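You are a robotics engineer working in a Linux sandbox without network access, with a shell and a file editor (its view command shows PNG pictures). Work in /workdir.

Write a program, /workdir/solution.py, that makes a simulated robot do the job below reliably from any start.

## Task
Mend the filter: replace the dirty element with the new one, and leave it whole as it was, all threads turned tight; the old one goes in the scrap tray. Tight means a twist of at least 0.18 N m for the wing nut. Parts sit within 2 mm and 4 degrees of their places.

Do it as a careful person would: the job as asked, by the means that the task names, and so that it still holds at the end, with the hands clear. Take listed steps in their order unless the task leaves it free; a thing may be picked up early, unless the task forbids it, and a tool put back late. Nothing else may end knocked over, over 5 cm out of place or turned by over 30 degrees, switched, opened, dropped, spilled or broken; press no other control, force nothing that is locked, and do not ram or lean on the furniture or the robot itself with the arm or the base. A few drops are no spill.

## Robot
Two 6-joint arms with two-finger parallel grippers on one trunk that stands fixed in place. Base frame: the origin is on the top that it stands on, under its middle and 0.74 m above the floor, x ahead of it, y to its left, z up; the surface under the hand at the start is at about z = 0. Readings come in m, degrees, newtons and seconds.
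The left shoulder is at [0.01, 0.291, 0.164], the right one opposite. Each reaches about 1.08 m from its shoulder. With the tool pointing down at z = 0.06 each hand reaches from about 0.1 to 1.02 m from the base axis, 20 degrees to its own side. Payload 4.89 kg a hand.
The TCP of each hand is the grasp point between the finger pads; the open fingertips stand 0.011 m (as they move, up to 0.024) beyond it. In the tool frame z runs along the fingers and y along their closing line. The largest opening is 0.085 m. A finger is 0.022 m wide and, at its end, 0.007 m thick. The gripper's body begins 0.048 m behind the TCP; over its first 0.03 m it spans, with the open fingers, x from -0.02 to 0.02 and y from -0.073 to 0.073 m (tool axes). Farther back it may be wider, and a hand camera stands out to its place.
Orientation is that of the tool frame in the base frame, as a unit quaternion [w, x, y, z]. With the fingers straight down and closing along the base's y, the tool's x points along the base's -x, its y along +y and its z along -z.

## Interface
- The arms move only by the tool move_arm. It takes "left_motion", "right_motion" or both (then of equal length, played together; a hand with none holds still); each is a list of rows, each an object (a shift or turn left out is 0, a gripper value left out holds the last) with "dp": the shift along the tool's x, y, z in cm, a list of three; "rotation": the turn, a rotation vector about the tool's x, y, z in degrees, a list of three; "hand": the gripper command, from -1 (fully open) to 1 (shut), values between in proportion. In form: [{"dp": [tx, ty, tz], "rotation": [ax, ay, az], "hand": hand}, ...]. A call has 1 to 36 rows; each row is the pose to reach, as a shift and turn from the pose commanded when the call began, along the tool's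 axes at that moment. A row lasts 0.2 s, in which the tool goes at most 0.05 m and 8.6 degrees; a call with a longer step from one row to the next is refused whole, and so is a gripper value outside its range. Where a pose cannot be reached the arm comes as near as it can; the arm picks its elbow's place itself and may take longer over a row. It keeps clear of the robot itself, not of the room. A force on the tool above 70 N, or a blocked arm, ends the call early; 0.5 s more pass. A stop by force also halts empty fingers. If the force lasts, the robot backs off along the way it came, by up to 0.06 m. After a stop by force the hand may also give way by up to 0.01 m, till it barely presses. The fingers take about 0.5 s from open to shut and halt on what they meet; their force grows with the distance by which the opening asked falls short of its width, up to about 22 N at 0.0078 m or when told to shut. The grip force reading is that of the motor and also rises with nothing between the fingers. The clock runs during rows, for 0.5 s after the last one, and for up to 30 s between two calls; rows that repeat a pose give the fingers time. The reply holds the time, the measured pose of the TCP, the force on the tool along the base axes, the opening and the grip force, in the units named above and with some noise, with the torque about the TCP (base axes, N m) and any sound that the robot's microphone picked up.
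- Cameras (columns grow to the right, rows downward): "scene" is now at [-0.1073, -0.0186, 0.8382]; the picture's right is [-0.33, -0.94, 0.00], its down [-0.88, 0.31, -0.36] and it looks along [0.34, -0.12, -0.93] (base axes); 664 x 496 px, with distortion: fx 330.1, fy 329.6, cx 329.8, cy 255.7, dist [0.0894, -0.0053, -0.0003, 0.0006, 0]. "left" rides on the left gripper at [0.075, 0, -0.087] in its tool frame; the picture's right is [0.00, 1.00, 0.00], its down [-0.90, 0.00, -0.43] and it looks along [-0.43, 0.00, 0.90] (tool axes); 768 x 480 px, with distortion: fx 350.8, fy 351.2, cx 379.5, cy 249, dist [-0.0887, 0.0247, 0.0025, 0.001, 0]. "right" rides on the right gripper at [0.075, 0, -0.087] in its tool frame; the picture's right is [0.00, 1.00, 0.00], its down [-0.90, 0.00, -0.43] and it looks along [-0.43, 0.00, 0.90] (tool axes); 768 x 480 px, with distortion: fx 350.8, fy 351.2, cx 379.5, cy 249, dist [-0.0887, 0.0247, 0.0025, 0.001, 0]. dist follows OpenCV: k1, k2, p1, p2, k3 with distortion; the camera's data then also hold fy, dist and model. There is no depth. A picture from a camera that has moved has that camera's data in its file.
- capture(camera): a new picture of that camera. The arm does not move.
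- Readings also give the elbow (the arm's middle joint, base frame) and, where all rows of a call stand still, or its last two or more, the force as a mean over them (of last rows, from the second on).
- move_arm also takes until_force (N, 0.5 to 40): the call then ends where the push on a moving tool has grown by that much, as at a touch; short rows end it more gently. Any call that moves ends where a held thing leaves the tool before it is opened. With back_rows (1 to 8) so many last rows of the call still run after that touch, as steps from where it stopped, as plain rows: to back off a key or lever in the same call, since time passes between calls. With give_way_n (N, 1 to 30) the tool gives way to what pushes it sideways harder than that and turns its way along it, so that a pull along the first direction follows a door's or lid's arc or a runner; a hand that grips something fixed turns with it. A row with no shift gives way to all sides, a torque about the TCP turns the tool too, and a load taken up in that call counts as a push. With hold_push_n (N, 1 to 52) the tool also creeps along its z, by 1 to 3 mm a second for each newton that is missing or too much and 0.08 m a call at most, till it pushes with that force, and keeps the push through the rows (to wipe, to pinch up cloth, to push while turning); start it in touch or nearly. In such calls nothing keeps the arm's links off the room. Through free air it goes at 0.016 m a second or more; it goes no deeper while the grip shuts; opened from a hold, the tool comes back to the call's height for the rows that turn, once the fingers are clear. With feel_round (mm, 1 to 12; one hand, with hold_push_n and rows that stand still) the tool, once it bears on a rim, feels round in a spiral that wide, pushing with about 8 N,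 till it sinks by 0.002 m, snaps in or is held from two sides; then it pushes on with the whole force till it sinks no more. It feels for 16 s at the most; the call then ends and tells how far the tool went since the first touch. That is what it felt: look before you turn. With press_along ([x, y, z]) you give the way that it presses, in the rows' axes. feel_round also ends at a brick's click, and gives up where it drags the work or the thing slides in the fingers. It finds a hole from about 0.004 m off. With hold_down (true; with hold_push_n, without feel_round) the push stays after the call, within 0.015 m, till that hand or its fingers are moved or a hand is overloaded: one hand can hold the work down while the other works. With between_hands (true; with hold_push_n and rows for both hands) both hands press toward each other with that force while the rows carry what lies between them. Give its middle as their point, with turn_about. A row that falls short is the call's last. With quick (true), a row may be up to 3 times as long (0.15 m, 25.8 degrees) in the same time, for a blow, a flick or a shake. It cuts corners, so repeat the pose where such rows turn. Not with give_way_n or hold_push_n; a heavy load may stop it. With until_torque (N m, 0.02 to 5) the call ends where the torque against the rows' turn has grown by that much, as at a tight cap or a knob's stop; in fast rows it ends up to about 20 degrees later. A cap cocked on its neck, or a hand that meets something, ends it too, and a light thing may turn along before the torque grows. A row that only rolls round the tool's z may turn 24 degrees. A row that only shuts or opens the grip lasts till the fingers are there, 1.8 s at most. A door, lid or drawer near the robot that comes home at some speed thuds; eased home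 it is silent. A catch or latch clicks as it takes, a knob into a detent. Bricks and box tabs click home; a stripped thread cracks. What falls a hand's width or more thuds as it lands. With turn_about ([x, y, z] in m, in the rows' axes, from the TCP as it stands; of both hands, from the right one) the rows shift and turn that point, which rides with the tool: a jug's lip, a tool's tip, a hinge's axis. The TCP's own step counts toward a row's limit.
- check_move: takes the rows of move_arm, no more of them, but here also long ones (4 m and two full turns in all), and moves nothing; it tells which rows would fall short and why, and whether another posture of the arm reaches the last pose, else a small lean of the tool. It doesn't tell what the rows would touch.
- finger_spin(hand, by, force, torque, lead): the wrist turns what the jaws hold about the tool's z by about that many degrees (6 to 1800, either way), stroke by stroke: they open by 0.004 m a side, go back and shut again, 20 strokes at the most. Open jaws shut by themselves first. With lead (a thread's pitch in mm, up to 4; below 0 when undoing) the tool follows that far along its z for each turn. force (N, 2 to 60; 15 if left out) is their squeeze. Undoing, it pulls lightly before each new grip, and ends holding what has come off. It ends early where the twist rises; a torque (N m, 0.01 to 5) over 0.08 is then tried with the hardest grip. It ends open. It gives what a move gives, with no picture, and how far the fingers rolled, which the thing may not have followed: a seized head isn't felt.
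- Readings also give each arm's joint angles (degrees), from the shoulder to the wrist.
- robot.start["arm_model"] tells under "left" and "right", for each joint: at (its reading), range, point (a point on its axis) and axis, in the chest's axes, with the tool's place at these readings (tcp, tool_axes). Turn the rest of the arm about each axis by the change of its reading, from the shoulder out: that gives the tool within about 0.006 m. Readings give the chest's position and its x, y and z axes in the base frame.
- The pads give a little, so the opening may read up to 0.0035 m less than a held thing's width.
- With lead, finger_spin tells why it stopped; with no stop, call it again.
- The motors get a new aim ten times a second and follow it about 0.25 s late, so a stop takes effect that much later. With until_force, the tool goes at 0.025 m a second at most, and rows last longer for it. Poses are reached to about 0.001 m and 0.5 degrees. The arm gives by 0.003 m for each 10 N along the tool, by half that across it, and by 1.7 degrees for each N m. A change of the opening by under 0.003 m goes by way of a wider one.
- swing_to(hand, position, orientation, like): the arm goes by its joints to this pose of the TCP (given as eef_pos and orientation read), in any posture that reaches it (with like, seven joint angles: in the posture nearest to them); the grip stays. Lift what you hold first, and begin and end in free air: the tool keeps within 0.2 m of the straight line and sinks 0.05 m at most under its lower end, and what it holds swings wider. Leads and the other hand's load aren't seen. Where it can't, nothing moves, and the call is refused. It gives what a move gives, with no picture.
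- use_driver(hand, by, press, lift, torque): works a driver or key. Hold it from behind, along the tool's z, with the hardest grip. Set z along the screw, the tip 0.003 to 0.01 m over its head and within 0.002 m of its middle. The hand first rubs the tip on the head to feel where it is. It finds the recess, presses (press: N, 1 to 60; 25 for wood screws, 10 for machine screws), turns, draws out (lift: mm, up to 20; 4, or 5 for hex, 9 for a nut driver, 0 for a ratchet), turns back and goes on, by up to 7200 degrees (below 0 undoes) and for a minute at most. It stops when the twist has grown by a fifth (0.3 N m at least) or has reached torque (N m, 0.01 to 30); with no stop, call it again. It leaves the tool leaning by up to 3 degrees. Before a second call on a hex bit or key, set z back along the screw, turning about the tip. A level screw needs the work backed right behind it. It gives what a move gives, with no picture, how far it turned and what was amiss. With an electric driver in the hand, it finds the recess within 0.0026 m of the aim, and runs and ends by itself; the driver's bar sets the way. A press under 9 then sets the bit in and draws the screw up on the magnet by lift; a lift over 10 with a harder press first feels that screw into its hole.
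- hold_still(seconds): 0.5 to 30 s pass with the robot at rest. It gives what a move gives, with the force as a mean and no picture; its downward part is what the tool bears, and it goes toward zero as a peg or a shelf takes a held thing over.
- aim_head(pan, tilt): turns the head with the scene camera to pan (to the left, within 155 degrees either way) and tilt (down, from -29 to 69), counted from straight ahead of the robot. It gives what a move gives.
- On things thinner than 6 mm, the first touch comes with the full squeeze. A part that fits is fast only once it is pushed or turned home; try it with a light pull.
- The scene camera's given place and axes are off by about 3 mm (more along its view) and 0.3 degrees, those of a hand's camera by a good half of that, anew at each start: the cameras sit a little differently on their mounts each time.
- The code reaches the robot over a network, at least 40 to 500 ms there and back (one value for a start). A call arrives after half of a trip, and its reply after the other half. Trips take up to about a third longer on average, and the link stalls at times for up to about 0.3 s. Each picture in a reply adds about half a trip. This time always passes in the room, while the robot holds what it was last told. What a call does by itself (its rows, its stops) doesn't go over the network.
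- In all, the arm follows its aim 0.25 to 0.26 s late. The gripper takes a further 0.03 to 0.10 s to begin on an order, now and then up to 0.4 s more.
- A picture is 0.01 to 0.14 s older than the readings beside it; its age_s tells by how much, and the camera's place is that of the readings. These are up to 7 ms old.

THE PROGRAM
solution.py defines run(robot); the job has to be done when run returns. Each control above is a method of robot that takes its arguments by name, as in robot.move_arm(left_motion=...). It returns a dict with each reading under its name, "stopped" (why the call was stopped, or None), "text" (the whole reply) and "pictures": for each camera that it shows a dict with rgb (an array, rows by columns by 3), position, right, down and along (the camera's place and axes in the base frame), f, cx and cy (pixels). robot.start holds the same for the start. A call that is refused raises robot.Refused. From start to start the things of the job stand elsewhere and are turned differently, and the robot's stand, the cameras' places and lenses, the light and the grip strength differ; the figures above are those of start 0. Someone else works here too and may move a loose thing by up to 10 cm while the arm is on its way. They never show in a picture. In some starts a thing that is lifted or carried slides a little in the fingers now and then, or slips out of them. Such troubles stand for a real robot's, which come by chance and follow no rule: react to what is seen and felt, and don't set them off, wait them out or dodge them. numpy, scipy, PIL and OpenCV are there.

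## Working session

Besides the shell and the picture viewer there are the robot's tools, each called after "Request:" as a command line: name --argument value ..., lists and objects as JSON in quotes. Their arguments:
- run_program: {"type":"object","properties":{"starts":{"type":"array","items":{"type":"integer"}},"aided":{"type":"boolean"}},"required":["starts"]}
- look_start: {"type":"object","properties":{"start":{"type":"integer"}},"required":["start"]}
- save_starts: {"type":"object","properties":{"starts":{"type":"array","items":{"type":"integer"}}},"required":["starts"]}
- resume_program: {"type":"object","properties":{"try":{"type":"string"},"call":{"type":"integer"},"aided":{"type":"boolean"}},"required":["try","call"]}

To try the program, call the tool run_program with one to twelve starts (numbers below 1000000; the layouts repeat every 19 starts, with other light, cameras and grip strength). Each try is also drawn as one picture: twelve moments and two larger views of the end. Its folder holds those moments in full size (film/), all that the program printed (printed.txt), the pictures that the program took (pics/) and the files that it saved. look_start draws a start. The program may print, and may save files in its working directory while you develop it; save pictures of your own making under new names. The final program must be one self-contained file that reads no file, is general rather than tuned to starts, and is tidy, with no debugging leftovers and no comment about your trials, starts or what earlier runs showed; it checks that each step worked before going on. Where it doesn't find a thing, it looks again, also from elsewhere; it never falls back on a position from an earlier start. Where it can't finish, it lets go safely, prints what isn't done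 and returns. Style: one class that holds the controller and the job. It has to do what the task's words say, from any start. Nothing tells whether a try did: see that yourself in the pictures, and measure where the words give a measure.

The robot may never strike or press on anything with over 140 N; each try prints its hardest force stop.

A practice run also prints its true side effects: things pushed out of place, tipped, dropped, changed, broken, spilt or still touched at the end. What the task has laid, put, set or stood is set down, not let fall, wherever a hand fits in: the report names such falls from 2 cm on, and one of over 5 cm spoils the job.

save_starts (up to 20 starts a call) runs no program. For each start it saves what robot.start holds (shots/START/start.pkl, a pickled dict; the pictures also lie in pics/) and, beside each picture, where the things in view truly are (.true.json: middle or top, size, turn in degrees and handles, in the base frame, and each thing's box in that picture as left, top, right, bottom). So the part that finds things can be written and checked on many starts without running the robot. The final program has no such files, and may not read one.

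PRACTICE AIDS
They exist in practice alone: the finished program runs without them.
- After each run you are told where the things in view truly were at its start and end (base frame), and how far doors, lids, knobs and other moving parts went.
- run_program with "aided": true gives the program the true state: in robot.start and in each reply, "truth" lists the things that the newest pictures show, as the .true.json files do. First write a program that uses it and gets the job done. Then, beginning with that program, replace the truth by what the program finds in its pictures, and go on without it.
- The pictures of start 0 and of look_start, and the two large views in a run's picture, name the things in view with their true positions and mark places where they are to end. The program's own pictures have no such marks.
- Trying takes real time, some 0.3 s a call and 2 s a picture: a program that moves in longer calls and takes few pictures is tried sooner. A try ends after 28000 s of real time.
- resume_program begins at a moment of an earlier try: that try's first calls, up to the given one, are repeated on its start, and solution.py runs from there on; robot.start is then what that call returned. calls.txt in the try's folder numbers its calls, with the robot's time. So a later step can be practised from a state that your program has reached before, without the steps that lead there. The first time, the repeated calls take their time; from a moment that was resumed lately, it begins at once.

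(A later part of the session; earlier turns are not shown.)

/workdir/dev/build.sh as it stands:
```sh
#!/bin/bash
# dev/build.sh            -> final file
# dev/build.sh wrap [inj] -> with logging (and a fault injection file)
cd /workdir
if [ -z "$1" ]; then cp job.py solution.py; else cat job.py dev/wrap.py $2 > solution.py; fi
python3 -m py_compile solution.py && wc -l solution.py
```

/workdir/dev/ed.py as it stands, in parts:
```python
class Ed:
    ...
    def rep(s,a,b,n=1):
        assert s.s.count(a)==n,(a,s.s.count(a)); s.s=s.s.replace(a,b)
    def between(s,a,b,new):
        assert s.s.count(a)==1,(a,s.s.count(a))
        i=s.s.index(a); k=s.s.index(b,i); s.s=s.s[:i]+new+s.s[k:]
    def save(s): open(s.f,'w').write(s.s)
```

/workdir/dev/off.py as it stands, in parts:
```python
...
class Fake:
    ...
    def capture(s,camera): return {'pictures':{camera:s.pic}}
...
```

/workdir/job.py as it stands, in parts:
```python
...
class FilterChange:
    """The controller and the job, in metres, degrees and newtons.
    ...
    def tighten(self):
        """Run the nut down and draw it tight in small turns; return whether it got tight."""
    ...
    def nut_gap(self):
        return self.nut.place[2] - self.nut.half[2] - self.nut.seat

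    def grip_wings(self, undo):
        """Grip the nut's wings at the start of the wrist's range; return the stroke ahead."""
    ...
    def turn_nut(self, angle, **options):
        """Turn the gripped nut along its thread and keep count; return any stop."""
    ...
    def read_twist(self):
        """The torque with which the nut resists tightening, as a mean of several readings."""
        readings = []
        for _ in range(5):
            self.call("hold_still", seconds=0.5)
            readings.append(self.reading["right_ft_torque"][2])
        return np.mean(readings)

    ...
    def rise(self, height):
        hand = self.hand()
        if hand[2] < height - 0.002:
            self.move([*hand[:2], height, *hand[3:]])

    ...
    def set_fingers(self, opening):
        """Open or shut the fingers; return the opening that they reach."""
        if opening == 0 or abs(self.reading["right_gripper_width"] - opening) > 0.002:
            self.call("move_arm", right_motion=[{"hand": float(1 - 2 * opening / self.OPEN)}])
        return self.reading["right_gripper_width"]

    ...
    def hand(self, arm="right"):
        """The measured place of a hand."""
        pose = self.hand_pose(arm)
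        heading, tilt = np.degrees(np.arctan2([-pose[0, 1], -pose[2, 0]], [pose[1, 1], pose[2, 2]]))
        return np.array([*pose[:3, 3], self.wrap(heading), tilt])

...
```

```bash
cd /workdir && sed -n 720,1100p job.py; cat dev/t_tight.py; cat dev/ed.py
```

```text
        if thing is self.bowl:
            tests = [(blue - 0.29) / 0.06, (0.05 - red) / 0.05]
        elif thing is self.new:
            tests = [(-blue - 0.2) / 0.08, (0.35 - red) / 0.08]
        elif thing is self.old:
            shade, dull = -light - red, (0.15 - red) / 0.05
            pale = np.minimum((shade - 0.3) / 0.15, 0)
            broad = cv2.morphologyEx(shade, cv2.MORPH_OPEN, self.disc(view, 0.014))
            in_tray = np.any([blob.inside for blob in self.blobs(self.tray, view)], axis=0)
            tests = [np.where(in_tray, np.maximum(dull, pale),
                              np.minimum(dull, pale + np.maximum((broad - 0.7) / 0.2, 0)))]
        elif thing is self.nut:
            tests = [(blue - red - 0.17) / 0.08]
        elif thing is self.tray:
            tests = [(red - 0.35) / 0.1]
        else:
            tests = [(blue - 0.11) / 0.04, (light + 0.05) / 0.1]
        return np.clip(np.min(tests, axis=0), -1, 1)

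    def blobs(self, thing, view):
        """Yield the patches of the thing's colour, leaving out others that share it."""
        others = [self.mast, self.leaflet]
        if thing is self.nut:
            others += [self.base, self.bowl, self.new]
        if thing is self.old:
            others += [self.new, self.bowl]
        score, hidden = self.colour(thing, view), np.zeros_like(view.known)
        for other in others:
            if other is not thing and other is not self.held and other.place is not None:
                hidden |= ~self.uncovered(view, other.shape, self.frame(*other.place))
        if thing is self.nut:
            hidden |= self.broad(view, hidden | (score > 0), 0.03)
        score = score * (view.known & ~hidden)
        mask = cv2.morphologyEx(np.uint8(score > 0), cv2.MORPH_OPEN, np.ones((2, 2), np.uint8))
        mask = cv2.morphologyEx(mask, cv2.MORPH_CLOSE, self.disc(view, 0.008))
        for contour in cv2.findContours(mask, cv2.RETR_EXTERNAL, cv2.CHAIN_APPROX_SIMPLE)[0]:
            hull = cv2.convexHull(contour)
            moments = cv2.moments(hull)
            if moments["m00"] > 15:
                inside = cv2.fillConvexPoly(np.zeros_like(mask), hull, 1) > 0
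                yield SimpleNamespace(
                    view=view, area=moments["m00"], inside=inside,
                    middle=np.array([moments["m10"], moments["m01"]]) / moments["m00"],
                    score=np.where(inside, np.maximum(score, 0), np.minimum(score, 0)))

    def blob_at(self, thing, view, place):
        """The blob that overlaps most with the thing at that place, if any."""
        shown = self.paint(view, thing.shape, self.frame(*place)) > 0
        return max((blob for blob in self.blobs(thing, view) if blob.inside[shown].any()),
                   key=lambda blob: blob.score[shown].clip(0).sum(), default=None)

    def fit(self, thing, blobs, place, free):
        """Vary the free numbers of a place until the thing's outline matches the blobs.

        Returns the overlap, from 0 to 1, and the place.
        """
        place, free = np.array(place, float), list(free)
        if not any(blobs):
            return 0.0, place
        total = sum(blob.score.clip(0).sum() for blob in blobs) + 1
        steps = np.eye(5)[free] * (*[0.2 * thing.half.max()] * 3, 15, 10)

        def misfit(change):
            pose, hits, misses = self.frame(*place + change @ steps), 0, 0
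            for blob in blobs:
                shown = self.paint(blob.view, thing.shape, pose)
                x, y, w, h = cv2.boundingRect(shown)
                covered = blob.score[y:y + h, x:x + w][shown[y:y + h, x:x + w] > 0]
                hits += covered[covered > 0].sum()
                misses += 0.02 * covered.size - covered[covered < 0].sum()
            return -hits / (total + misses)

        for size in (1, 0.3):
            simplex = size * np.vstack([np.zeros(len(free)), np.eye(len(free))])
            best = minimize(misfit, simplex[0], method="Nelder-Mead",
                            options={"initial_simplex": simplex, "xatol": 0.02, "fatol": 1e-3})
            place = place + best.x @ steps
        return -best.fun, place

    def paint(self, view, shape, pose):
        """The pixels that a shape covers in a view."""
        canvas = np.zeros(view.light.shape, np.uint8)
        for piece in shape:
            points = self.apply(pose, piece)
            points = points[self.apply(view.to_camera, points)[:, 2] > 0.005]
            if len(points):
                pixels = np.int32(16 * self.project(view, points))
                cv2.fillConvexPoly(canvas, cv2.convexHull(pixels), 1, shift=4)
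        return canvas

    def uncovered(self, view, shape, pose):
        return cv2.dilate(self.paint(view, shape, pose), np.ones((9, 9), np.uint8)) == 0

    @staticmethod
    def broad(view, mask, diameter):
        """The part of a mask that discs of this size on the table can cover, and its seam."""
        radius = diameter / 2 * view.focal[0] / view.pose[2, 3]
        core = cv2.distanceTransform(np.uint8(mask), cv2.DIST_L2, 5) > radius
        return cv2.distanceTransform(np.uint8(~core), cv2.DIST_L2, 5) < radius + 3

    @staticmethod
    def disc(view, diameter):
        """A round mask that is about so wide on the table."""
        size = 1 + 2 * int(diameter / 2 * view.focal[0] / view.pose[2, 3])
        return cv2.getStructuringElement(cv2.MORPH_ELLIPSE, (size, size))

    def project(self, view, points):
        seen = self.apply(view.to_camera, points)
        return seen[:, :2] / seen[:, 2:] * view.focal + view.centre

    @staticmethod
    def ground(view, pixel, height):
        """The point at that height which a pixel shows."""
        ray = view.pose[:3, :3] @ np.append((pixel - view.centre) / view.focal, 1)
        return view.pose[:3, 3] + ray * (height - view.pose[2, 3]) / min(ray[2], -1e-6)

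    # ----------------------------------------------------------------- planning

    def choose(self, places, openings, ignore=None):
        """The first of the hand's places with most room that the arm can reach.

        The fingers have one opening for all places, or pass through several at each.
        """
        if np.isscalar(openings):
            hands = [self.hand_points(openings)] * len(places)
        else:
            hands = [np.vstack([self.hand_points(one) for one in several]) for several in openings]
        rooms = np.minimum([self.clearance(place, points, ignore)
                            for place, points in zip(places, hands)], self.ROOM)
        refused = []
        for index in np.argsort(-np.round(rooms / 0.002), kind="stable"):
            place = places[index]
            if rooms[index] < -0.003 or refused.count(place[self.HEADING]) > 3:
                continue
            rows = self.rows(self.along([self.hand(), *self.route(place)], 5) + [place])
            if "every row is in reach" in self.robot.check_move(right_motion=rows)["text"]:
                return place
            refused.append(place[self.HEADING])
        raise LookupError("the hand has no room to reach in")

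    def route(self, goal):
        """Up, upright across and down, at the least height that has room all the way."""
        start, goal = self.hand(), np.array(goal, float)
        if np.linalg.norm(goal[:2] - start[:2]) < 0.01 and np.abs(goal - start)[3:].max() < 5:
            return [goal]
        points = self.hand_points(self.reading["right_gripper_width"])
        if self.held:
            points = np.vstack([points, self.apply(self.hold, np.vstack(self.held.shape))])
        detour = (start + goal) / 2
        detour[0] = max(detour[0], 0.22)
        options = []
        for height in np.arange(self.CRUISE if self.held else self.LOOK, self.HIGH + 0.03, 0.04):
            for across in ([start, goal], [start, detour, goal]):
                corners = [corner + max(0, height - corner[2]) * self.UP for corner in
                           [start, *(one * (1, 1, 1, 1, 0) for one in across), goal]]
                room = min(self.clearance(place, points)
                           for place in corners[:1] + self.along(corners, 11))
                if room > 0.008:
                    return corners + [goal]
                options.append((room, corners + [goal]))
        return max(options, key=FIRST)[1]

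    def along(self, corners, count):
        """So many places on each leg between the corners."""
        return [place for a, b in zip(corners, corners[1:]) if self.differ(a, b, 0.002)
                for place in np.linspace(a, b, count + 1)[1:]]

    def clearance(self, place, points, ignore=None):
        """The least distance from the hand and arm at a place to anything around."""
        points = self.apply(self.frame(*place), points)
        if points[:, 2].min() < -0.001:
            return -1
        return min(self.distances(points, ignore).min(), self.arm_room(place))

    def arm_room(self, place):
        """The room of the arm with the hand at a place; none near a joint's end or singularity."""
        pose = self.frame(*place)
        shoulder, wrist = np.array([0.06, -0.42, 0.164]), self.apply(pose, (0, 0, 0.242))
        x, y, _ = wrist - shoulder
        bearing = np.arctan2(y, x) - np.arcsin(0.134 / max(np.hypot(x, y), 0.134))
        ahead, left, up = self.frame(heading=np.degrees(bearing))[:3, :3].T
        outward = np.cross(left, pose[:3, 2])
        bend = wrist - 0.1 * outward / np.linalg.norm(outward)
        far, high = (bend - shoulder) @ ahead, (bend - shoulder) @ up
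        span, upper_arm, forearm = np.hypot(far, high), 0.425, 0.392
        roll = place[self.HEADING] - np.degrees(bearing)
        if not 0.15 < span < 0.795 or np.linalg.norm(outward) < 0.65 or abs(roll) > 166:
            return -1
        slope = np.arctan2(high, far) + np.arccos(
            (upper_arm ** 2 + span ** 2 - forearm ** 2) / (2 * upper_arm * span))
        elbow = shoulder + upper_arm * (np.cos(slope) * ahead + np.sin(slope) * up)
        arm = np.array([wrist, bend, *np.linspace(bend - 0.127 * left, elbow, 10)])
        return min(self.distances(arm, self.mast).min() - 0.065, arm[:, 2].min() - 0.065,
                   np.hypot(*(elbow + 0.14 * left)[:2]) - 0.09)

    def distances(self, points, ignore=None):
        """The signed distance from each point to the nearest thing that is not held."""
        nearest = np.full(len(points), np.inf)
        for thing in self.things:
            if thing.place is None or thing is ignore or thing is self.held:
                continue
            local = self.apply(np.linalg.inv(self.frame(*thing.place)), points)
            for to_solid, half, rounding in thing.solids:
                x, y, z = (np.abs(self.apply(to_solid, local)) - half + (rounding, rounding, 0)).T
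                side = np.hypot(x.clip(0), y.clip(0)) + np.maximum(x, y).clip(None, 0) - rounding
                nearest = np.minimum(nearest, np.hypot(side.clip(0), z.clip(0))
                                     + np.maximum(side, z).clip(None, 0))
        return nearest

    def fingertip(self, opening):
        """The height of the fingers' ends in the hand's frame."""
        return 0.013 * (opening / self.OPEN) ** 2 - 0.024

    def fingers(self, opening):
        """The fingers as convex pieces in the hand's frame."""
        tip, y = self.fingertip(opening), opening / 2
        pad = np.vstack([self.block((-0.011, 0.011), (y, y + 0.007), (tip,)),
                         self.block((-0.011, 0.011), (y, y + 0.014), (tip + 0.014, tip + 0.04))])
        link = np.vstack([self.block((-0.016, 0.016), (y + 0.002, y + 0.02), (tip + 0.04,)),
                          self.block((-0.02, 0.02), (0.008, 0.073), (0.065, 0.078))])
        return [piece * (1, side, 1) for piece in (pad, link) for side in (1, -1)]

    def hand_points(self, opening):
        """Points spread over the fingers, the camera and the gripper's body."""
        camera = self.block((-0.098, -0.03), (-0.025, 0.025), (0.078, 0.125))
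        body = self.lathe(*[(0.042, z) for z in np.linspace(0.075, 0.2, 5)])[::4]
        points = [body]
        for piece in self.fingers(opening) + [camera]:
            first, second = np.triu_indices(len(piece))
            points.append((piece[first] + piece[second]) / 2)
        return np.unique(np.vstack(points).round(4), axis=0)

    def lowest(self, place, opening):
        return self.apply(self.frame(*place), np.vstack(self.fingers(opening)))[:, 2].min()

    def outline(self, thing):
        return self.apply(self.frame(*thing.place), np.vstack(thing.shape))

    def headings(self, wanted=None):
        """The headings that the wrist can take, nearest to the wanted or present one first."""
        wanted = self.hand()[self.HEADING] if wanted is None else self.wrap(wanted)
        return sorted(range(-90, 196, 15), key=lambda heading: abs(heading - wanted))

    # ------------------------------------------------------------------- moving

    def travel(self, goal):
        for place in self.route(goal):
            if self.differ(place, self.hand(), 0.002):
                stop = self.move(place)
                if stop and "left the tool" not in stop:
                    raise RuntimeError(f"the arm was {stop}")
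                if stop:
                    return

    def rise(self, height):
        hand = self.hand()
        if hand[2] < height - 0.002:
            self.move([*hand[:2], height, *hand[3:]])

    def settle(self, goal):
        """Take out what is left of the last move's error."""
        for _ in range(2):
            if self.differ(goal, self.hand(), 0.0006):
                self.move(goal, step=0.004)

    def move(self, goal, step=0.04, arm="right", **options):
        """Move a hand straight to a place; return why it stopped short, if it did."""
        start, goal, loaded = self.hand(arm), np.array(goal, float), bool(self.held)
        change = np.abs(goal - start)
        count = int(max(np.linalg.norm(change[:3]) / step, change[3:].sum() / 7)) + 1
        calls = int(max(count / 35, change[3:].sum() / 160)) + 1
        for path in np.array_split(np.linspace(start, goal, count + 1)[1:], calls):
            rows = self.rows([*path, path[-1]], arm)
            stop = self.call("move_arm", **{f"{arm}_motion": rows}, **options)
            if stop and "left the tool" in stop and self.holding() == loaded:
                return self.move(goal, step, arm, **options)
            if stop:
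                return stop
        return None

    def twist(self, angle, rise=0.0, pace=22.5, **options):
        """Turn the upright hand about its own axis, anticlockwise as seen from above."""
        shares = np.linspace(0, 1, int(abs(angle) / pace) + 2)[1:]
        rows = [{"dp": [0, 0, float(-100 * rise * share)],
                 "rotation": [0, 0, float(-angle * share)]} for share in shares]
        return self.call("move_arm", right_motion=rows, **options)

    def set_fingers(self, opening):
        """Open or shut the fingers; return the opening that they reach."""
        if opening == 0 or abs(self.reading["right_gripper_width"] - opening) > 0.002:
            self.call("move_arm", right_motion=[{"hand": float(1 - 2 * opening / self.OPEN)}])
        return self.reading["right_gripper_width"]

    def rows(self, places, arm="right"):
        """Places as rows of a motion, which count along the tool's own axes."""
        to_hand, flip = np.linalg.inv(self.hand_pose(arm)), np.array([-1, 1, -1])
        steps = [to_hand @ self.frame(*place) for place in places]
        turns = [Rotation.from_matrix(step[:3, :3]).as_rotvec(degrees=True) for step in steps]
        return [{"dp": (100 * flip * step[:3, 3]).tolist(), "rotation": (flip * turn).tolist()}
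                for step, turn in zip(steps, turns)]

    def call(self, control, **arguments):
        """Work a control and keep its readings; return why it ended early, if it did."""
        self.reading = getattr(self.robot, control)(**arguments)
        short = "at the end of its reach" if "out of reach" in self.reading["text"] else None
        return self.reading["stopped"] or short

    def hand_pose(self, arm="right"):
        w, *xyz = self.reading[f"{arm}_orientation"]
        pose = np.eye(4)
        pose[:3, :3] = Rotation.from_quat([*xyz, w]).as_matrix() * (-1, 1, -1)
        pose[:3, 3] = self.reading[f"{arm}_eef_pos"]
        return pose

    def hand(self, arm="right"):
        """The measured place of a hand."""
        pose = self.hand_pose(arm)
        heading, tilt = np.degrees(np.arctan2([-pose[0, 1], -pose[2, 0]], [pose[1, 1], pose[2, 2]]))
        return np.array([*pose[:3, 3], self.wrap(heading), tilt])

    # ----------------------------------------------------------------- geometry

    def part(self, name, shape, width, seat, grip):
        """A loose part: its width in the fingers, its foot's height on the filter, and
        the point along its axis where it is gripped."""
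        part = self.thing(name, shape, [])
        radius = part.half[1]
        part.solids = [self.solid((radius, radius, part.half[2]), radius)]
        part.width, part.seat, part.grip = width, seat, grip
        part.rests = [(radius, 90)]         # height and tilt in which it may lie after a fall
        return part

    @staticmethod
    def thing(name, shape, solids):
        """A thing: convex pieces to see it by and solids to keep clear of, about its middle."""
        return SimpleNamespace(name=name, shape=shape, solids=solids, place=None, floor=0.0,
                               half=np.ptp(np.vstack(shape), axis=0) / 2, astray=False)

    def solid(self, half, rounding=0.0, **place):
        """A box with rounded upright edges."""
        return np.linalg.inv(self.frame(**place)), np.array(half), rounding

    @staticmethod
    def frame(x=0.0, y=0.0, z=0.0, heading=0.0, tilt=0.0):
        angles = np.radians([heading, tilt])
        (ch, ct), (sh, st) = np.cos(angles), np.sin(angles)
        return np.array([[ch * ct, -sh, ch * st, x], [sh * ct, ch, sh * st, y],
                         [-st, 0, ct, z], [0, 0, 0, 1]])

    def shifted(self, place, shift):
        """A place moved along its own axes."""
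        return np.array([*self.apply(self.frame(*place), shift), *place[3:]])

    @staticmethod
    def apply(pose, points):
        return np.asarray(points) @ pose[:3, :3].T + pose[:3, 3]

    @staticmethod
    def lathe(*profile):
        angles = np.linspace(0, 2 * np.pi, 32, endpoint=False)
        return np.array([(r * np.cos(a), r * np.sin(a), z) for r, z in profile for a in angles])

    @staticmethod
    def block(xs, ys, zs):
        return np.array([(x, y, z) for x in xs for y in ys for z in zs], float)

    @staticmethod
    def differ(a, b, distance):
        """Whether two places are more than a distance or a degree apart."""
        return bool(np.any(np.abs(a - b) > (distance, distance, distance, 1, 1)))

    @staticmethod
    def wrap(heading):
        """A heading within the range of the wrist."""
        return (heading + 125) % 360 - 125


def run(robot):
    FilterChange(robot).run()


def run(robot):
    j=FilterChange(robot); out=open("log.txt","w")
    def yaw():
        return [o for o in robot.capture(camera="right")["truth"] if o["name"]=="wing nut"][0]["yaw"]
    def log(*a): print(*a,file=out,flush=True)
    rt=j.read_twist
    def read():
        now=j.reading["right_ft_torque"][2]; t=rt()
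        if j.nut_gap()<0.0012: log("%.1f n%d %.2f %.2f w%.4f"%(j.hand()[3],yaw(),now,t,j.reading["right_gripper_width"]))
        return t
    j.read_twist=read; j.run(); log("end",yaw())
    j.grip_wings(undo=False); read()
    for k in range(8):
        j.turn_nut(-4)
        if read()>0.5: break
    j.set_fingers(0.055); j.rise(0.2)
class Ed:
    def __init__(s,f='/workdir/job.py'): s.f=f; s.s=open(f).read()
    def rep(s,a,b,n=1):
        assert s.s.count(a)==n,(a,s.s.count(a)); s.s=s.s.replace(a,b)
    def between(s,a,b,new):
        assert s.s.count(a)==1,(a,s.s.count(a))
        i=s.s.index(a); k=s.s.index(b,i); s.s=s.s[:i]+new+s.s[k:]
    def save(s): open(s.f,'w').write(s.s)
```

```bash
cd /workdir; ls runs | tail -12; for d in runs/037_* runs/040_*; do for f in $(find $d -name log.txt | sort | head -6); do echo "== $f"; cat $f | tr '\n' '|'; echo; done; done
```

```text
037_start2000
037_start2003
037_start2005
037_start2011
038_start2000
038_start2005
039_start2000
039_start2003
039_start2005
040_start2000
040_start2003
040_start2011
== runs/040_start2000/log.txt
129.6 n130 0.05 0.03 w0.0040|129.9 n-50 0.02 0.00 w0.0041|124.6 n-56 -0.04 -0.04 w0.0041|116.8 n-63 0.17 0.08 w0.0041|108.8 n-71 0.25 0.13 w0.0042|102.0 n-78 0.33 0.21 w0.0039|98.9 n-81 0.44 0.25 w0.0039|97.3 n-82 0.44 0.30 w0.0043|end -82.0|97.7 n-82 0.04 0.06 w0.0042|94.3 n-84 0.51 0.44 w0.0043|90.6 n-86 0.49 0.45 w0.0053|86.8 n-89 0.53 0.49 w0.0056|82.8 n-91 0.62 0.53 w0.0062|
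== runs/040_start2003/log.txt
130.2 n130 -0.02 -0.01 w0.0041|130.5 n-49 0.03 0.03 w0.0038|123.5 n-57 -0.09 -0.05 w0.0038|115.7 n-64 0.19 0.09 w0.0038|107.8 n-72 0.29 0.18 w0.0039|101.8 n-78 0.42 0.29 w0.0042|100.4 n-79 0.47 0.27 w0.0044|98.8 n-81 0.39 0.33 w0.0044|end -81.0|99.0 n-81 0.12 0.15 w0.0039|95.7 n-83 0.43 0.43 w0.0044|91.6 n-85 0.50 0.45 w0.0052|87.7 n-87 0.53 0.51 w0.0059|
== runs/040_start2011/log.txt
129.6 n130 0.00 0.02 w0.0041|129.9 n-50 -0.02 0.01 w0.0041|108.0 n-72 -0.09 -0.04 w0.0041|100.1 n-80 0.11 0.07 w0.0041|92.3 n-88 0.24 0.16 w0.0038|86.4 n-93 0.36 0.19 w0.0041|82.2 n-97 0.49 0.28 w0.0040|end -97.0|82.7 n-97 0.02 -0.00 w0.0040|79.3 n-100 0.49 0.33 w0.0042|75.9 n-102 0.55 0.50 w0.0042|71.6 n-105 0.55 0.53 w0.0054|
```

```bash
cd /workdir && cat > tmp/p.py <<'EOF'
import sys; sys.path.insert(0,'/workdir/dev')
from ed import Ed
e=Ed()
e.rep('''    TIGHT = 0.27            # N m, half as much again as the task asks for
''','''    TIGHT = 0.38            # N m, well over the 0.18 asked for, since the twist relaxes
''')
e.between('''    def tighten(self):''','''    def nut_gap(self):''','''    def tighten(self):
        """Run the nut down and draw it tight in small turns; return whether it got tight."""
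        self.set_fingers(0.055)
        zero = self.read_twist()
        for _ in range(24):
            stroke = self.grip_wings(undo=False)
            if not stroke:
                break
            pace = 20 if self.nut_gap() > 0.002 else 8
            if not self.turn_nut(stroke, pace=pace, until_torque=0.1):
                continue
            while self.hand()[self.HEADING] > -85:
                missing = self.TIGHT - (self.read_twist() - zero)
                if missing <= 0:
                    return True
                if self.turn_nut(-np.clip(missing / 0.03, 2, 8)):
                    return False
        return False

''')
e.save()
EOF
python3 tmp/p.py && cat > dev/t_tight.py <<'EOF'


def run(robot):
    j=FilterChange(robot); out=open("log.txt","w")
    def yaw():
        return [o for o in robot.capture(camera="right")["truth"] if o["name"]=="wing nut"][0]["yaw"]
    def log(*a): print(*a,file=out,flush=True)
    rt=j.read_twist
    def read():
        now=j.reading["right_ft_torque"][2]; t=rt()
        log("%.0f n%d %.2f %.2f w%.1f"%(j.hand()[3],yaw(),now,t,1000*j.reading["right_gripper_width"]))
        return t
    j.read_twist=read; j.run(); log("END",yaw())
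    j.grip_wings(undo=False); log("F",j.reading["right_finger_force"]); read()
    for k in range(8):
        j.turn_nut(-2)
        if read()>0.45: break
    j.set_fingers(0.055); j.rise(0.2)
EOF
cat job.py dev/t_tight.py > solution.py && python3 -m py_compile solution.py
```

```text
(no output)
```

Request:
run_program --starts '[2000,2003,2005,2011,2001,2007]' --aided true

```text
start 2000: the program ran to its end; ended at 618 s after 436 calls; force stops 0; side effects: none; picture: runs/041_start2000/film.png
truly, at the start (base frame, m): new element middle [0.324, 0.066, 0.023], turned 80.0 degrees; filter bowl middle [0.185, 0.1, 0.06], turned -90.0 degrees; wing nut middle [0.185, 0.1, 0.101], turned -90.0 degrees; scrap tray top [0.176, -0.089, 0.004], turned -95.0 degrees; leaflet middle [0.518, 0.017, 0.133], turned -78.0 degrees
truly, at the end (base frame, m): new element middle [0.185, 0.1, 0.059], turned 81.0 degrees; filter bowl middle [0.186, 0.099, 0.06], turned -90.0 degrees; wing nut middle [0.185, 0.1, 0.101], turned -108.0 degrees; dirty element middle [0.172, -0.089, 0.027], turned 134.0 degrees; scrap tray top [0.176, -0.089, 0.004], turned -95.0 degrees; scrap tray middle [0.176, -0.089, 0.013], turned -95.0 degrees; leaflet middle [0.518, 0.017, 0.133], turned -78.0 degrees
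The filter is mended.

start 2003: the program ran to its end; ended at 688 s after 456 calls; force stops 0; side effects: none; picture: runs/041_start2003/film.png
truly, at the start (base frame, m): new element middle [0.208, 0.178, 0.023], turned 62.0 degrees; filter bowl middle [0.185, 0.0, 0.06], turned -90.0 degrees; wing nut middle [0.185, 0.0, 0.101], turned -90.0 degrees; scrap tray top [0.139, -0.153, 0.004], turned -101.0 degrees; leaflet middle [0.42, -0.086, 0.133], turned -83.0 degrees
truly, at the end (base frame, m): filter bowl middle [0.185, 0.001, 0.06], turned -90.0 degrees; wing nut middle [0.185, 0.0, 0.101], turned -102.0 degrees; dirty element middle [0.132, -0.154, 0.027], turned 105.0 degrees; scrap tray top [0.139, -0.153, 0.004], turned -101.0 degrees; scrap tray middle [0.139, -0.153, 0.013], turned -101.0 degrees; leaflet middle [0.42, -0.086, 0.133], turned -83.0 degrees
The filter is mended.

start 2005: the program ran to its end; ended at 588 s after 435 calls; force stops 0; side effects: none; picture: runs/041_start2005/film.png
truly, at the start (base frame, m): new element middle [0.113, 0.194, 0.023], turned -175.0 degrees; filter bowl middle [0.235, 0.1, 0.06], turned -90.0 degrees; wing nut middle [0.235, 0.1, 0.101], turned -90.0 degrees; scrap tray top [0.203, -0.04, 0.004], turned -100.0 degrees; leaflet middle [0.411, 0.227, 0.133], turned -83.0 degrees; scrap tray middle [0.203, -0.04, 0.013], turned -100.0 degrees
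truly, at the end (base frame, m): filter bowl middle [0.235, 0.101, 0.06], turned -90.0 degrees; wing nut middle [0.235, 0.1, 0.101], turned 64.0 degrees; dirty element middle [0.2, -0.04, 0.027], turned 120.0 degrees; scrap tray top [0.203, -0.04, 0.004], turned -100.0 degrees; scrap tray middle [0.203, -0.04, 0.013], turned -100.0 degrees; leaflet middle [0.411, 0.227, 0.133], turned -83.0 degrees
The filter is mended.

start 2011: the program ran to its end; ended at 586 s after 406 calls; force stops 0; side effects: none; picture: runs/041_start2011/film.png
truly, at the start (base frame, m): new element middle [0.104, 0.133, 0.023], turned -69.0 degrees; filter bowl middle [0.235, 0.05, 0.06], turned -90.0 degrees; wing nut middle [0.235, 0.05, 0.101], turned -90.0 degrees; scrap tray top [0.317, -0.126, 0.004], turned -66.0 degrees; leaflet middle [0.561, 0.061, 0.133], turned -89.0 degrees; scrap tray middle [0.317, -0.126, 0.013], turned -66.0 degrees
truly, at the end (base frame, m): filter bowl middle [0.235, 0.05, 0.06], turned -90.0 degrees; wing nut middle [0.235, 0.05, 0.101], turned -107.0 degrees; dirty element middle [0.313, -0.126, 0.027], turned 135.0 degrees; scrap tray middle [0.317, -0.126, 0.013], turned -66.0 degrees; leaflet middle [0.561, 0.061, 0.133], turned -89.0 degrees
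The filter is mended.

start 2001: the program ran to its end; ended at 621 s after 417 calls; force stops 0; side effects: none; picture: runs/041_start2001/film.png
truly, at the start (base frame, m): new element middle [0.202, 0.126, 0.023], turned 100.0 degrees; filter bowl middle [0.185, 0.0, 0.06], turned -90.0 degrees; wing nut middle [0.185, 0.0, 0.101], turned -90.0 degrees; scrap tray top [0.237, -0.127, 0.004], turned -64.0 degrees; leaflet middle [0.481, 0.027, 0.133], turned -76.0 degrees
truly, at the end (base frame, m): filter bowl middle [0.184, -0.001, 0.06], turned -90.0 degrees; wing nut middle [0.185, 0.0, 0.101], turned -87.0 degrees; dirty element middle [0.234, -0.129, 0.027], turned 135.0 degrees; scrap tray top [0.237, -0.128, 0.004], turned -64.0 degrees; scrap tray middle [0.237, -0.128, 0.013], turned -64.0 degrees; leaflet middle [0.481, 0.027, 0.133], turned -76.0 degrees
The filter is mended.

start 2007: the program ran to its end; ended at 571 s after 410 calls; force stops 0; side effects: none; picture: runs/041_start2007/film.png
truly, at the start (base frame, m): new element middle [0.098, 0.125, 0.023], turned 69.0 degrees; filter bowl middle [0.135, 0.0, 0.06], turned -90.0 degrees; wing nut middle [0.135, 0.0, 0.101], turned -90.0 degrees; scrap tray top [0.099, -0.152, 0.004], turned -113.0 degrees; leaflet middle [0.423, -0.112, 0.133], turned -75.0 degrees
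truly, at the end (base frame, m): filter bowl middle [0.135, 0.0, 0.06], turned -120.0 degrees; wing nut middle [0.135, 0.0, 0.101], turned 81.0 degrees; dirty element middle [0.097, -0.153, 0.027], turned 120.0 degrees; scrap tray top [0.099, -0.152, 0.004], turned -113.0 degrees; scrap tray middle [0.099, -0.152, 0.013], turned -113.0 degrees; leaflet middle [0.423, -0.112, 0.133], turned -75.0 degrees
The filter is mended.
```

```bash
cd /workdir && for f in $(find runs/041_* -name log.txt | sort); do echo "== $f"; cat $f | tr '\n' '|'; echo; done
```

```text
== runs/041_start2000/log.txt
-51 n117 0.02 -0.01 w55.0|107 n-73 -0.07 -0.05 w4.0|100 n-80 0.20 0.09 w4.0|92 n-88 0.35 0.15 w3.8|84 n-95 0.40 0.27 w3.9|81 n-97 0.44 0.45 w4.3|END -98.0|F 21.4|82 n-98 0.03 0.07 w3.9|80 n-99 0.46 0.31 w4.3|78 n-101 0.48 0.40 w4.6|76 n-103 0.43 0.41 w4.2|74 n-105 0.42 0.42 w4.3|72 n-106 0.49 0.43 w4.9|70 n-108 0.48 0.46 w4.7|
== runs/041_start2001/log.txt
-50 n140 0.00 -0.01 w56.0|-50 n-50 -0.01 -0.00 w4.1|-57 n-57 0.15 0.08 w4.1|-66 n-65 0.26 0.14 w4.1|-73 n-73 0.48 0.28 w3.9|-76 n-76 0.45 0.33 w4.0|-78 n-78 0.53 0.23 w4.1|-83 n-82 0.60 0.40 w4.0|END -82.0|F 37.1|98 n-82 -0.09 -0.10 w4.1|97 n-83 0.43 0.31 w3.8|95 n-85 0.68 0.42 w4.0|93 n-87 0.70 0.46 w3.7|
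== runs/041_start2003/log.txt
-51 n143 0.02 -0.01 w54.8|116 n-64 -0.07 -0.04 w4.0|109 n-71 0.15 0.10 w4.0|101 n-79 0.36 0.19 w4.0|95 n-84 0.43 0.30 w3.9|93 n-86 0.41 0.36 w4.7|91 n-88 0.39 0.36 w4.5|89 n-90 0.45 0.39 w4.4|END -90.0|F 20.8|90 n-90 0.13 0.13 w4.2|88 n-91 0.42 0.34 w4.4|86 n-93 0.42 0.41 w4.2|84 n-95 0.43 0.41 w4.4|82 n-96 0.45 0.42 w4.8|80 n-98 0.45 0.42 w4.6|78 n-99 0.46 0.45 w5.4|76 n-100 0.44 0.44 w5.4|74 n-102 0.46 0.45 w5.7|
== runs/041_start2005/log.txt
-50 n-77 -0.01 0.01 w55.6|97 n97 -0.07 -0.03 w4.2|89 n89 0.16 0.08 w4.2|81 n81 0.27 0.14 w4.0|73 n74 0.39 0.22 w4.0|68 n69 0.48 0.46 w4.4|END 69.0|F 22.8|68 n69 0.10 0.12 w3.8|67 n67 0.43 0.31 w4.5|65 n66 0.43 0.41 w4.3|63 n64 0.50 0.46 w4.2|
== runs/041_start2007/log.txt
-50 n-54 0.02 0.00 w55.7|120 n120 -0.02 -0.02 w4.0|112 n112 0.10 0.07 w4.0|104 n104 0.28 0.11 w4.0|96 n97 0.35 0.22 w3.9|91 n92 0.46 0.34 w4.0|89 n90 0.60 0.34 w4.0|87 n88 0.64 0.36 w4.0|85 n86 0.66 0.44 w3.9|END 86.0|F 38.4|86 n86 0.00 -0.02 w4.1|84 n85 0.55 0.33 w4.2|83 n83 0.66 0.45 w3.9|81 n81 0.77 0.50 w4.2|
== runs/041_start2011/log.txt
-50 n116 -0.01 0.01 w54.8|110 n-71 -0.06 -0.04 w3.9|102 n-78 0.09 0.08 w3.9|94 n-86 0.26 0.14 w3.9|86 n-93 0.37 0.23 w4.0|81 n-98 0.53 0.36 w4.4|79 n-100 0.53 0.40 w4.7|END -100.0|F 24.5|80 n-100 0.11 0.10 w3.9|78 n-102 0.46 0.33 w4.2|76 n-103 0.52 0.40 w4.3|74 n-105 0.54 0.45 w4.4|72 n-107 0.53 0.48 w4.0|
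```

```bash
cd /workdir && cat > tmp/p.py <<'EOF'
import sys; sys.path.insert(0,'/workdir/dev')
from ed import Ed
e=Ed()
e.rep('''                if missing <= 0:
                    return True
''','''                pried = self.reading["right_gripper_width"] > 0.005
                if missing < (0.1 if pried else 0):     # a weak grip yields a little sooner
                    return True
''')
e.save()
EOF
python3 tmp/p.py && dev/build.sh && ls runs/041_start2007 runs/041_start2007/pics | head -30; ls runs/041_start2007/pics | tail -8
```

```text
1100 solution.py
runs/041_start2007:
calls.txt
film
film.png
log.txt
pics
printed.txt
solution.py

runs/041_start2007/pics:
000_left.json
000_left.png
000_right.json
000_right.png
000_scene.json
000_scene.png
010_scene.json
010_scene.png
013_right.json
013_right.png
016_right.json
016_right.png
020_right.json
020_right.png
021_right.json
021_right.png
024_right.json
024_right.png
171_right.json
171_right.png
433_right.json
433_right.png
440_right.json
440_right.png
447_right.json
447_right.png
454_right.json
454_right.png
```

View /workdir/runs/041_start2007/film.png

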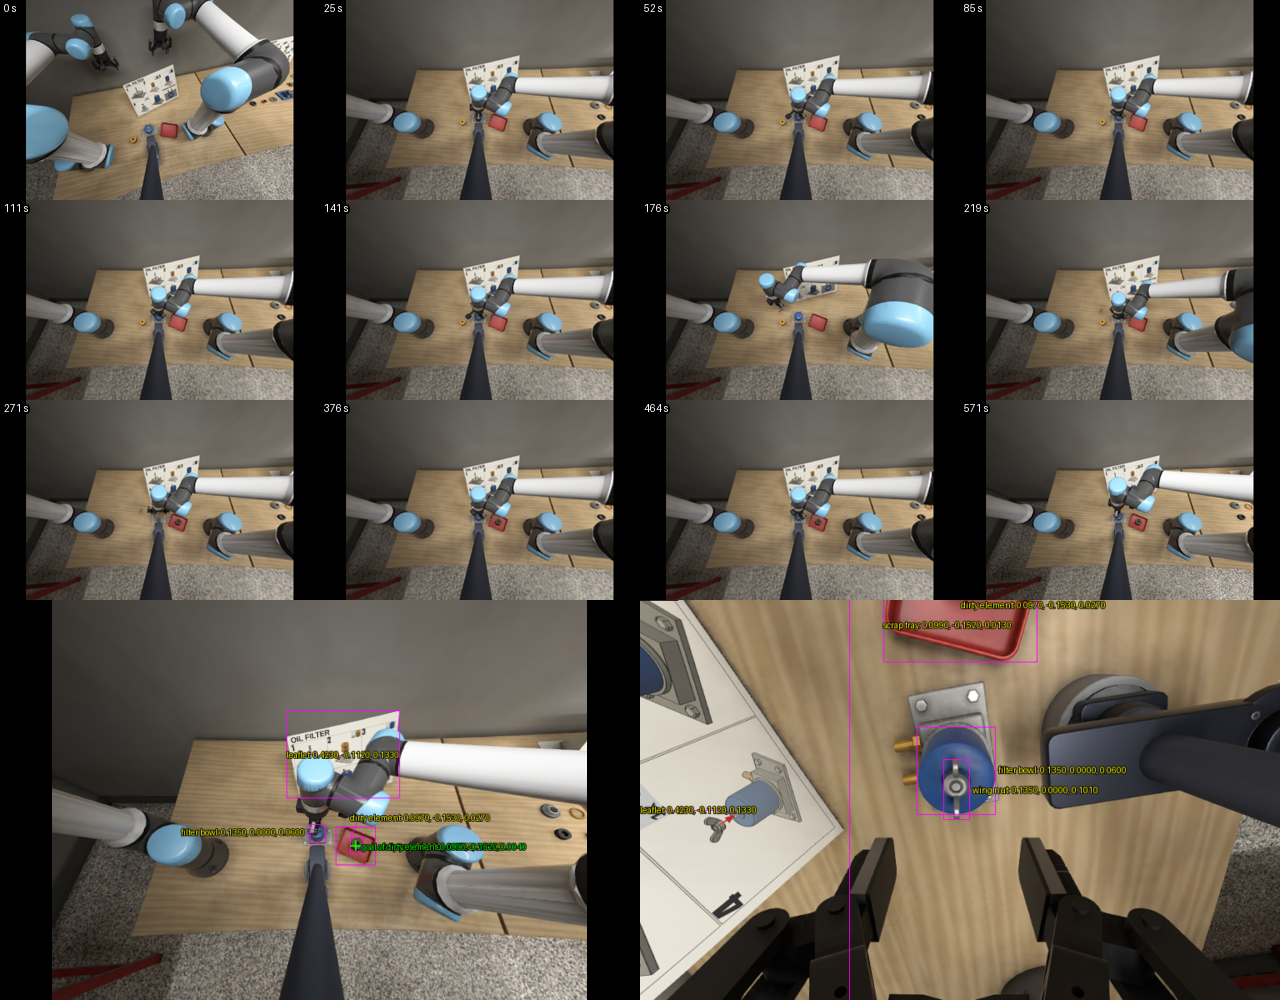

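Request:
run_program --starts '[3000,3001,3002,3003,3004,3005,3006,3007,3008,3009,3010,3011]'

```text
start 3000: the program ran to its end; ended at 610 s after 363 calls; force stops 0; side effects: none; picture: runs/042_start3000/film.png
truly, at the start (base frame, m): new element middle [0.202, 0.169, 0.023], turned 21.0 degrees; filter bowl middle [0.235, 0.05, 0.06], turned -90.0 degrees; wing nut middle [0.235, 0.05, 0.101], turned -90.0 degrees; scrap tray top [0.308, -0.146, 0.004], turned -95.0 degrees; leaflet middle [0.525, -0.09, 0.133], turned -102.0 degrees; scrap tray middle [0.308, -0.146, 0.013], turned -95.0 degrees
truly, at the end (base frame, m): filter bowl middle [0.235, 0.05, 0.06], turned -95.0 degrees; wing nut middle [0.235, 0.05, 0.101], turned 75.0 degrees; dirty element middle [0.304, -0.148, 0.027], turned 135.0 degrees; scrap tray top [0.308, -0.146, 0.004], turned -95.0 degrees; scrap tray middle [0.308, -0.146, 0.013], turned -95.0 degrees; leaflet middle [0.525, -0.09, 0.133], turned -102.0 degrees
The filter is mended.

start 3001: the program ran to its end; ended at 594 s after 373 calls; force stops 0; side effects: none; picture: runs/042_start3001/film.png
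truly, at the start (base frame, m): new element middle [0.16, 0.172, 0.023], turned 46.0 degrees; filter bowl middle [0.185, 0.05, 0.06], turned -90.0 degrees; wing nut middle [0.185, 0.05, 0.101], turned -90.0 degrees; scrap tray top [0.202, -0.123, 0.004], turned -109.0 degrees; leaflet middle [0.452, 0.096, 0.133], turned -80.0 degrees; scrap tray middle [0.202, -0.123, 0.013], turned -109.0 degrees
truly, at the end (base frame, m): filter bowl middle [0.184, 0.05, 0.06], turned -90.0 degrees; wing nut middle [0.185, 0.05, 0.101], turned -109.0 degrees; dirty element middle [0.199, -0.123, 0.027], turned 120.0 degrees; scrap tray top [0.202, -0.123, 0.004], turned -109.0 degrees; scrap tray middle [0.202, -0.123, 0.013], turned -109.0 degrees; leaflet middle [0.452, 0.096, 0.133], turned -80.0 degrees
The filter is mended.

start 3002: the program ran to its end; ended at 530 s after 337 calls; force stops 0; side effects: none; picture: runs/042_start3002/film.png
truly, at the start (base frame, m): new element middle [0.136, 0.101, 0.023], turned 9.0 degrees; filter bowl middle [0.185, 0.0, 0.06], turned -90.0 degrees; wing nut middle [0.185, 0.0, 0.101], turned -90.0 degrees; scrap tray top [0.11, -0.164, 0.004], turned -56.0 degrees; leaflet middle [0.42, 0.047, 0.133], turned -107.0 degrees
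truly, at the end (base frame, m): filter bowl middle [0.185, 0.0, 0.06], turned -92.0 degrees; wing nut middle [0.185, 0.0, 0.101], turned -90.0 degrees; dirty element middle [0.103, -0.161, 0.027], turned 135.0 degrees; scrap tray top [0.11, -0.164, 0.004], turned -56.0 degrees; leaflet middle [0.42, 0.047, 0.133], turned -107.0 degrees; scrap tray middle [0.11, -0.164, 0.013], turned -56.0 degrees
The filter is mended.

start 3003: the program ran to its end; ended at 813 s after 538 calls; force stops 0; side effects: none; picture: runs/042_start3003/film.png
truly, at the start (base frame, m): new element middle [0.31, 0.203, 0.023], turned 136.0 degrees; filter bowl middle [0.185, 0.1, 0.06], turned -90.0 degrees; wing nut middle [0.185, 0.1, 0.101], turned -90.0 degrees; scrap tray top [0.186, -0.133, 0.004], turned -53.0 degrees; leaflet middle [0.491, 0.103, 0.133], turned -87.0 degrees
truly, at the end (base frame, m): filter bowl middle [0.185, 0.1, 0.06], turned 33.0 degrees; wing nut middle [0.185, 0.1, 0.101], turned 93.0 degrees; dirty element middle [0.179, -0.131, 0.027], turned 154.0 degrees; scrap tray top [0.186, -0.133, 0.004], turned -53.0 degrees; scrap tray middle [0.186, -0.133, 0.013], turned -53.0 degrees; leaflet middle [0.491, 0.103, 0.133], turned -87.0 degrees
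The filter is mended.

start 3004: the program ran to its end; ended at 516 s after 356 calls; force stops 0; side effects: none; picture: runs/042_start3004/film.png
truly, at the start (base frame, m): new element middle [0.159, 0.215, 0.023], turned 64.0 degrees; filter bowl middle [0.235, 0.05, 0.06], turned -90.0 degrees; wing nut middle [0.235, 0.05, 0.101], turned -90.0 degrees; scrap tray top [0.202, -0.136, 0.004], turned -83.0 degrees; leaflet middle [0.516, -0.054, 0.133], turned -97.0 degrees
truly, at the end (base frame, m): filter bowl middle [0.234, 0.05, 0.06], turned -89.0 degrees; wing nut middle [0.235, 0.05, 0.101], turned -88.0 degrees; dirty element middle [0.201, -0.137, 0.027], turned 135.0 degrees; scrap tray top [0.202, -0.136, 0.004], turned -83.0 degrees; scrap tray middle [0.202, -0.136, 0.013], turned -83.0 degrees; leaflet middle [0.516, -0.054, 0.133], turned -97.0 degrees
The filter is mended.

start 3005: the program ran to its end; ended at 353 s after 206 calls; force stops 0; side effects: none; picture: runs/042_start3005/film.png
truly, at the start (base frame, m): new element middle [0.217, 0.259, 0.023], turned 114.0 degrees; filter bowl middle [0.235, 0.1, 0.06], turned -90.0 degrees; wing nut middle [0.235, 0.1, 0.101], turned -90.0 degrees; scrap tray top [0.224, -0.038, 0.004], turned -74.0 degrees; leaflet middle [0.525, 0.072, 0.133], turned -86.0 degrees; scrap tray middle [0.224, -0.038, 0.013], turned -74.0 degrees
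truly, at the end (base frame, m): new element middle [0.217, 0.259, 0.023], turned 114.0 degrees; filter bowl middle [0.354, 0.019, 0.029], turned -119.0 degrees; wing nut middle [0.228, -0.03, 0.015], turned -30.0 degrees; dirty element middle [0.235, 0.1, 0.059], turned -90.0 degrees; scrap tray top [0.224, -0.038, 0.004], turned -74.0 degrees
Stopped: the bowl was not found within reach. Not done: take the bowl off, scrap the old element, fit the new element, fit the bowl, tighten the wing nut, check the result.

start 3006: the program ran to its end; ended at 600 s after 378 calls; force stops 0; side effects: none; picture: runs/042_start3006/film.png
truly, at the start (base frame, m): new element middle [0.091, 0.14, 0.023], turned 59.0 degrees; filter bowl middle [0.185, 0.1, 0.06], turned -90.0 degrees; wing nut middle [0.185, 0.1, 0.101], turned -90.0 degrees; scrap tray top [0.326, -0.099, 0.004], turned -80.0 degrees; leaflet middle [0.413, 0.223, 0.133], turned -103.0 degrees; scrap tray middle [0.326, -0.099, 0.013], turned -80.0 degrees
truly, at the end (base frame, m): filter bowl middle [0.184, 0.1, 0.06], turned -88.0 degrees; wing nut middle [0.185, 0.1, 0.101], turned 66.0 degrees; dirty element middle [0.326, -0.098, 0.027], turned 124.0 degrees; scrap tray top [0.326, -0.099, 0.004], turned -80.0 degrees; leaflet middle [0.413, 0.223, 0.133], turned -103.0 degrees; scrap tray middle [0.326, -0.099, 0.013], turned -80.0 degrees
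The filter is mended.

start 3007: the program ran to its end; ended at 531 s after 347 calls; force stops 0; side effects: none; picture: runs/042_start3007/film.png
truly, at the start (base frame, m): new element middle [0.324, 0.066, 0.023], turned 81.0 degrees; filter bowl middle [0.185, 0.1, 0.06], turned -90.0 degrees; wing nut middle [0.185, 0.1, 0.101], turned -90.0 degrees; scrap tray top [0.176, -0.089, 0.004], turned -95.0 degrees; leaflet middle [0.518, 0.017, 0.133], turned -78.0 degrees
truly, at the end (base frame, m): new element middle [0.185, 0.1, 0.059], turned 81.0 degrees; filter bowl middle [0.184, 0.1, 0.06], turned -90.0 degrees; wing nut middle [0.185, 0.1, 0.101], turned 98.0 degrees; dirty element middle [0.175, -0.089, 0.027], turned 135.0 degrees; scrap tray top [0.176, -0.089, 0.004], turned -95.0 degrees; scrap tray middle [0.176, -0.089, 0.013], turned -95.0 degrees; leaflet middle [0.518, 0.017, 0.133], turned -78.0 degrees
The filter is mended.

start 3008: the program ran to its end; ended at 734 s after 453 calls; force stops 0; side effects: none; picture: runs/042_start3008/film.png
truly, at the start (base frame, m): new element middle [0.202, 0.126, 0.023], turned 100.0 degrees; filter bowl middle [0.185, 0.0, 0.06], turned -90.0 degrees; wing nut middle [0.185, 0.0, 0.101], turned -90.0 degrees; scrap tray top [0.237, -0.127, 0.004], turned -64.0 degrees; leaflet middle [0.481, 0.027, 0.133], turned -76.0 degrees
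truly, at the end (base frame, m): filter bowl middle [0.185, 0.0, 0.06], turned 6.0 degrees; wing nut middle [0.185, 0.0, 0.101], turned 90.0 degrees; dirty element middle [0.23, -0.125, 0.027], turned 120.0 degrees; scrap tray top [0.237, -0.127, 0.004], turned -64.0 degrees; scrap tray middle [0.237, -0.127, 0.013], turned -64.0 degrees; leaflet middle [0.481, 0.027, 0.133], turned -76.0 degrees
The filter is mended.

start 3009: the program ran to its end; ended at 629 s after 353 calls; force stops 0; side effects: none; picture: runs/042_start3009/film.png
truly, at the start (base frame, m): new element middle [0.163, 0.23, 0.023], turned -46.0 degrees; filter bowl middle [0.235, 0.05, 0.06], turned -90.0 degrees; wing nut middle [0.235, 0.05, 0.101], turned -90.0 degrees; scrap tray top [0.207, -0.136, 0.004], turned -121.0 degrees; leaflet middle [0.5, 0.004, 0.133], turned -75.0 degrees
truly, at the end (base frame, m): filter bowl middle [0.236, 0.05, 0.06], turned -89.0 degrees; wing nut middle [0.235, 0.05, 0.101], turned -90.0 degrees; dirty element middle [0.199, -0.138, 0.027], turned 135.0 degrees; scrap tray top [0.207, -0.136, 0.004], turned -121.0 degrees; scrap tray middle [0.207, -0.136, 0.013], turned -121.0 degrees; leaflet middle [0.5, 0.004, 0.133], turned -75.0 degrees
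The filter is mended.

start 3010: the program ran to its end; ended at 634 s after 395 calls; force stops 0; side effects: none; picture: runs/042_start3010/film.png
truly, at the start (base frame, m): new element middle [0.208, 0.178, 0.023], turned 62.0 degrees; filter bowl middle [0.185, 0.0, 0.06], turned -90.0 degrees; wing nut middle [0.185, 0.0, 0.101], turned -90.0 degrees; scrap tray top [0.139, -0.153, 0.004], turned -101.0 degrees; leaflet middle [0.42, -0.086, 0.133], turned -83.0 degrees
truly, at the end (base frame, m): filter bowl middle [0.184, 0.0, 0.06], turned -92.0 degrees; wing nut middle [0.185, 0.0, 0.101], turned 100.0 degrees; dirty element middle [0.137, -0.154, 0.027], turned 150.0 degrees; scrap tray top [0.139, -0.153, 0.004], turned -101.0 degrees; scrap tray middle [0.139, -0.153, 0.013], turned -101.0 degrees; leaflet middle [0.42, -0.086, 0.133], turned -83.0 degrees
The filter is mended.

start 3011: the program ran to its end; ended at 614 s after 362 calls; force stops 0; side effects: none; picture: runs/042_start3011/film.png
truly, at the start (base frame, m): new element middle [0.339, 0.033, 0.023], turned 4.0 degrees; filter bowl middle [0.235, 0.0, 0.06], turned -90.0 degrees; wing nut middle [0.235, 0.0, 0.101], turned -90.0 degrees; scrap tray top [0.276, -0.129, 0.004], turned -78.0 degrees; leaflet middle [0.546, 0.029, 0.133], turned -76.0 degrees
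truly, at the end (base frame, m): new element middle [0.235, 0.0, 0.059], turned 4.0 degrees; filter bowl middle [0.235, -0.001, 0.06], turned -89.0 degrees; wing nut middle [0.235, 0.0, 0.101], turned -91.0 degrees; dirty element middle [0.271, -0.126, 0.027], turned 120.0 degrees; scrap tray top [0.276, -0.129, 0.004], turned -78.0 degrees; scrap tray middle [0.276, -0.129, 0.013], turned -78.0 degrees; leaflet middle [0.546, 0.029, 0.133], turned -76.0 degrees
The filter is mended.
```

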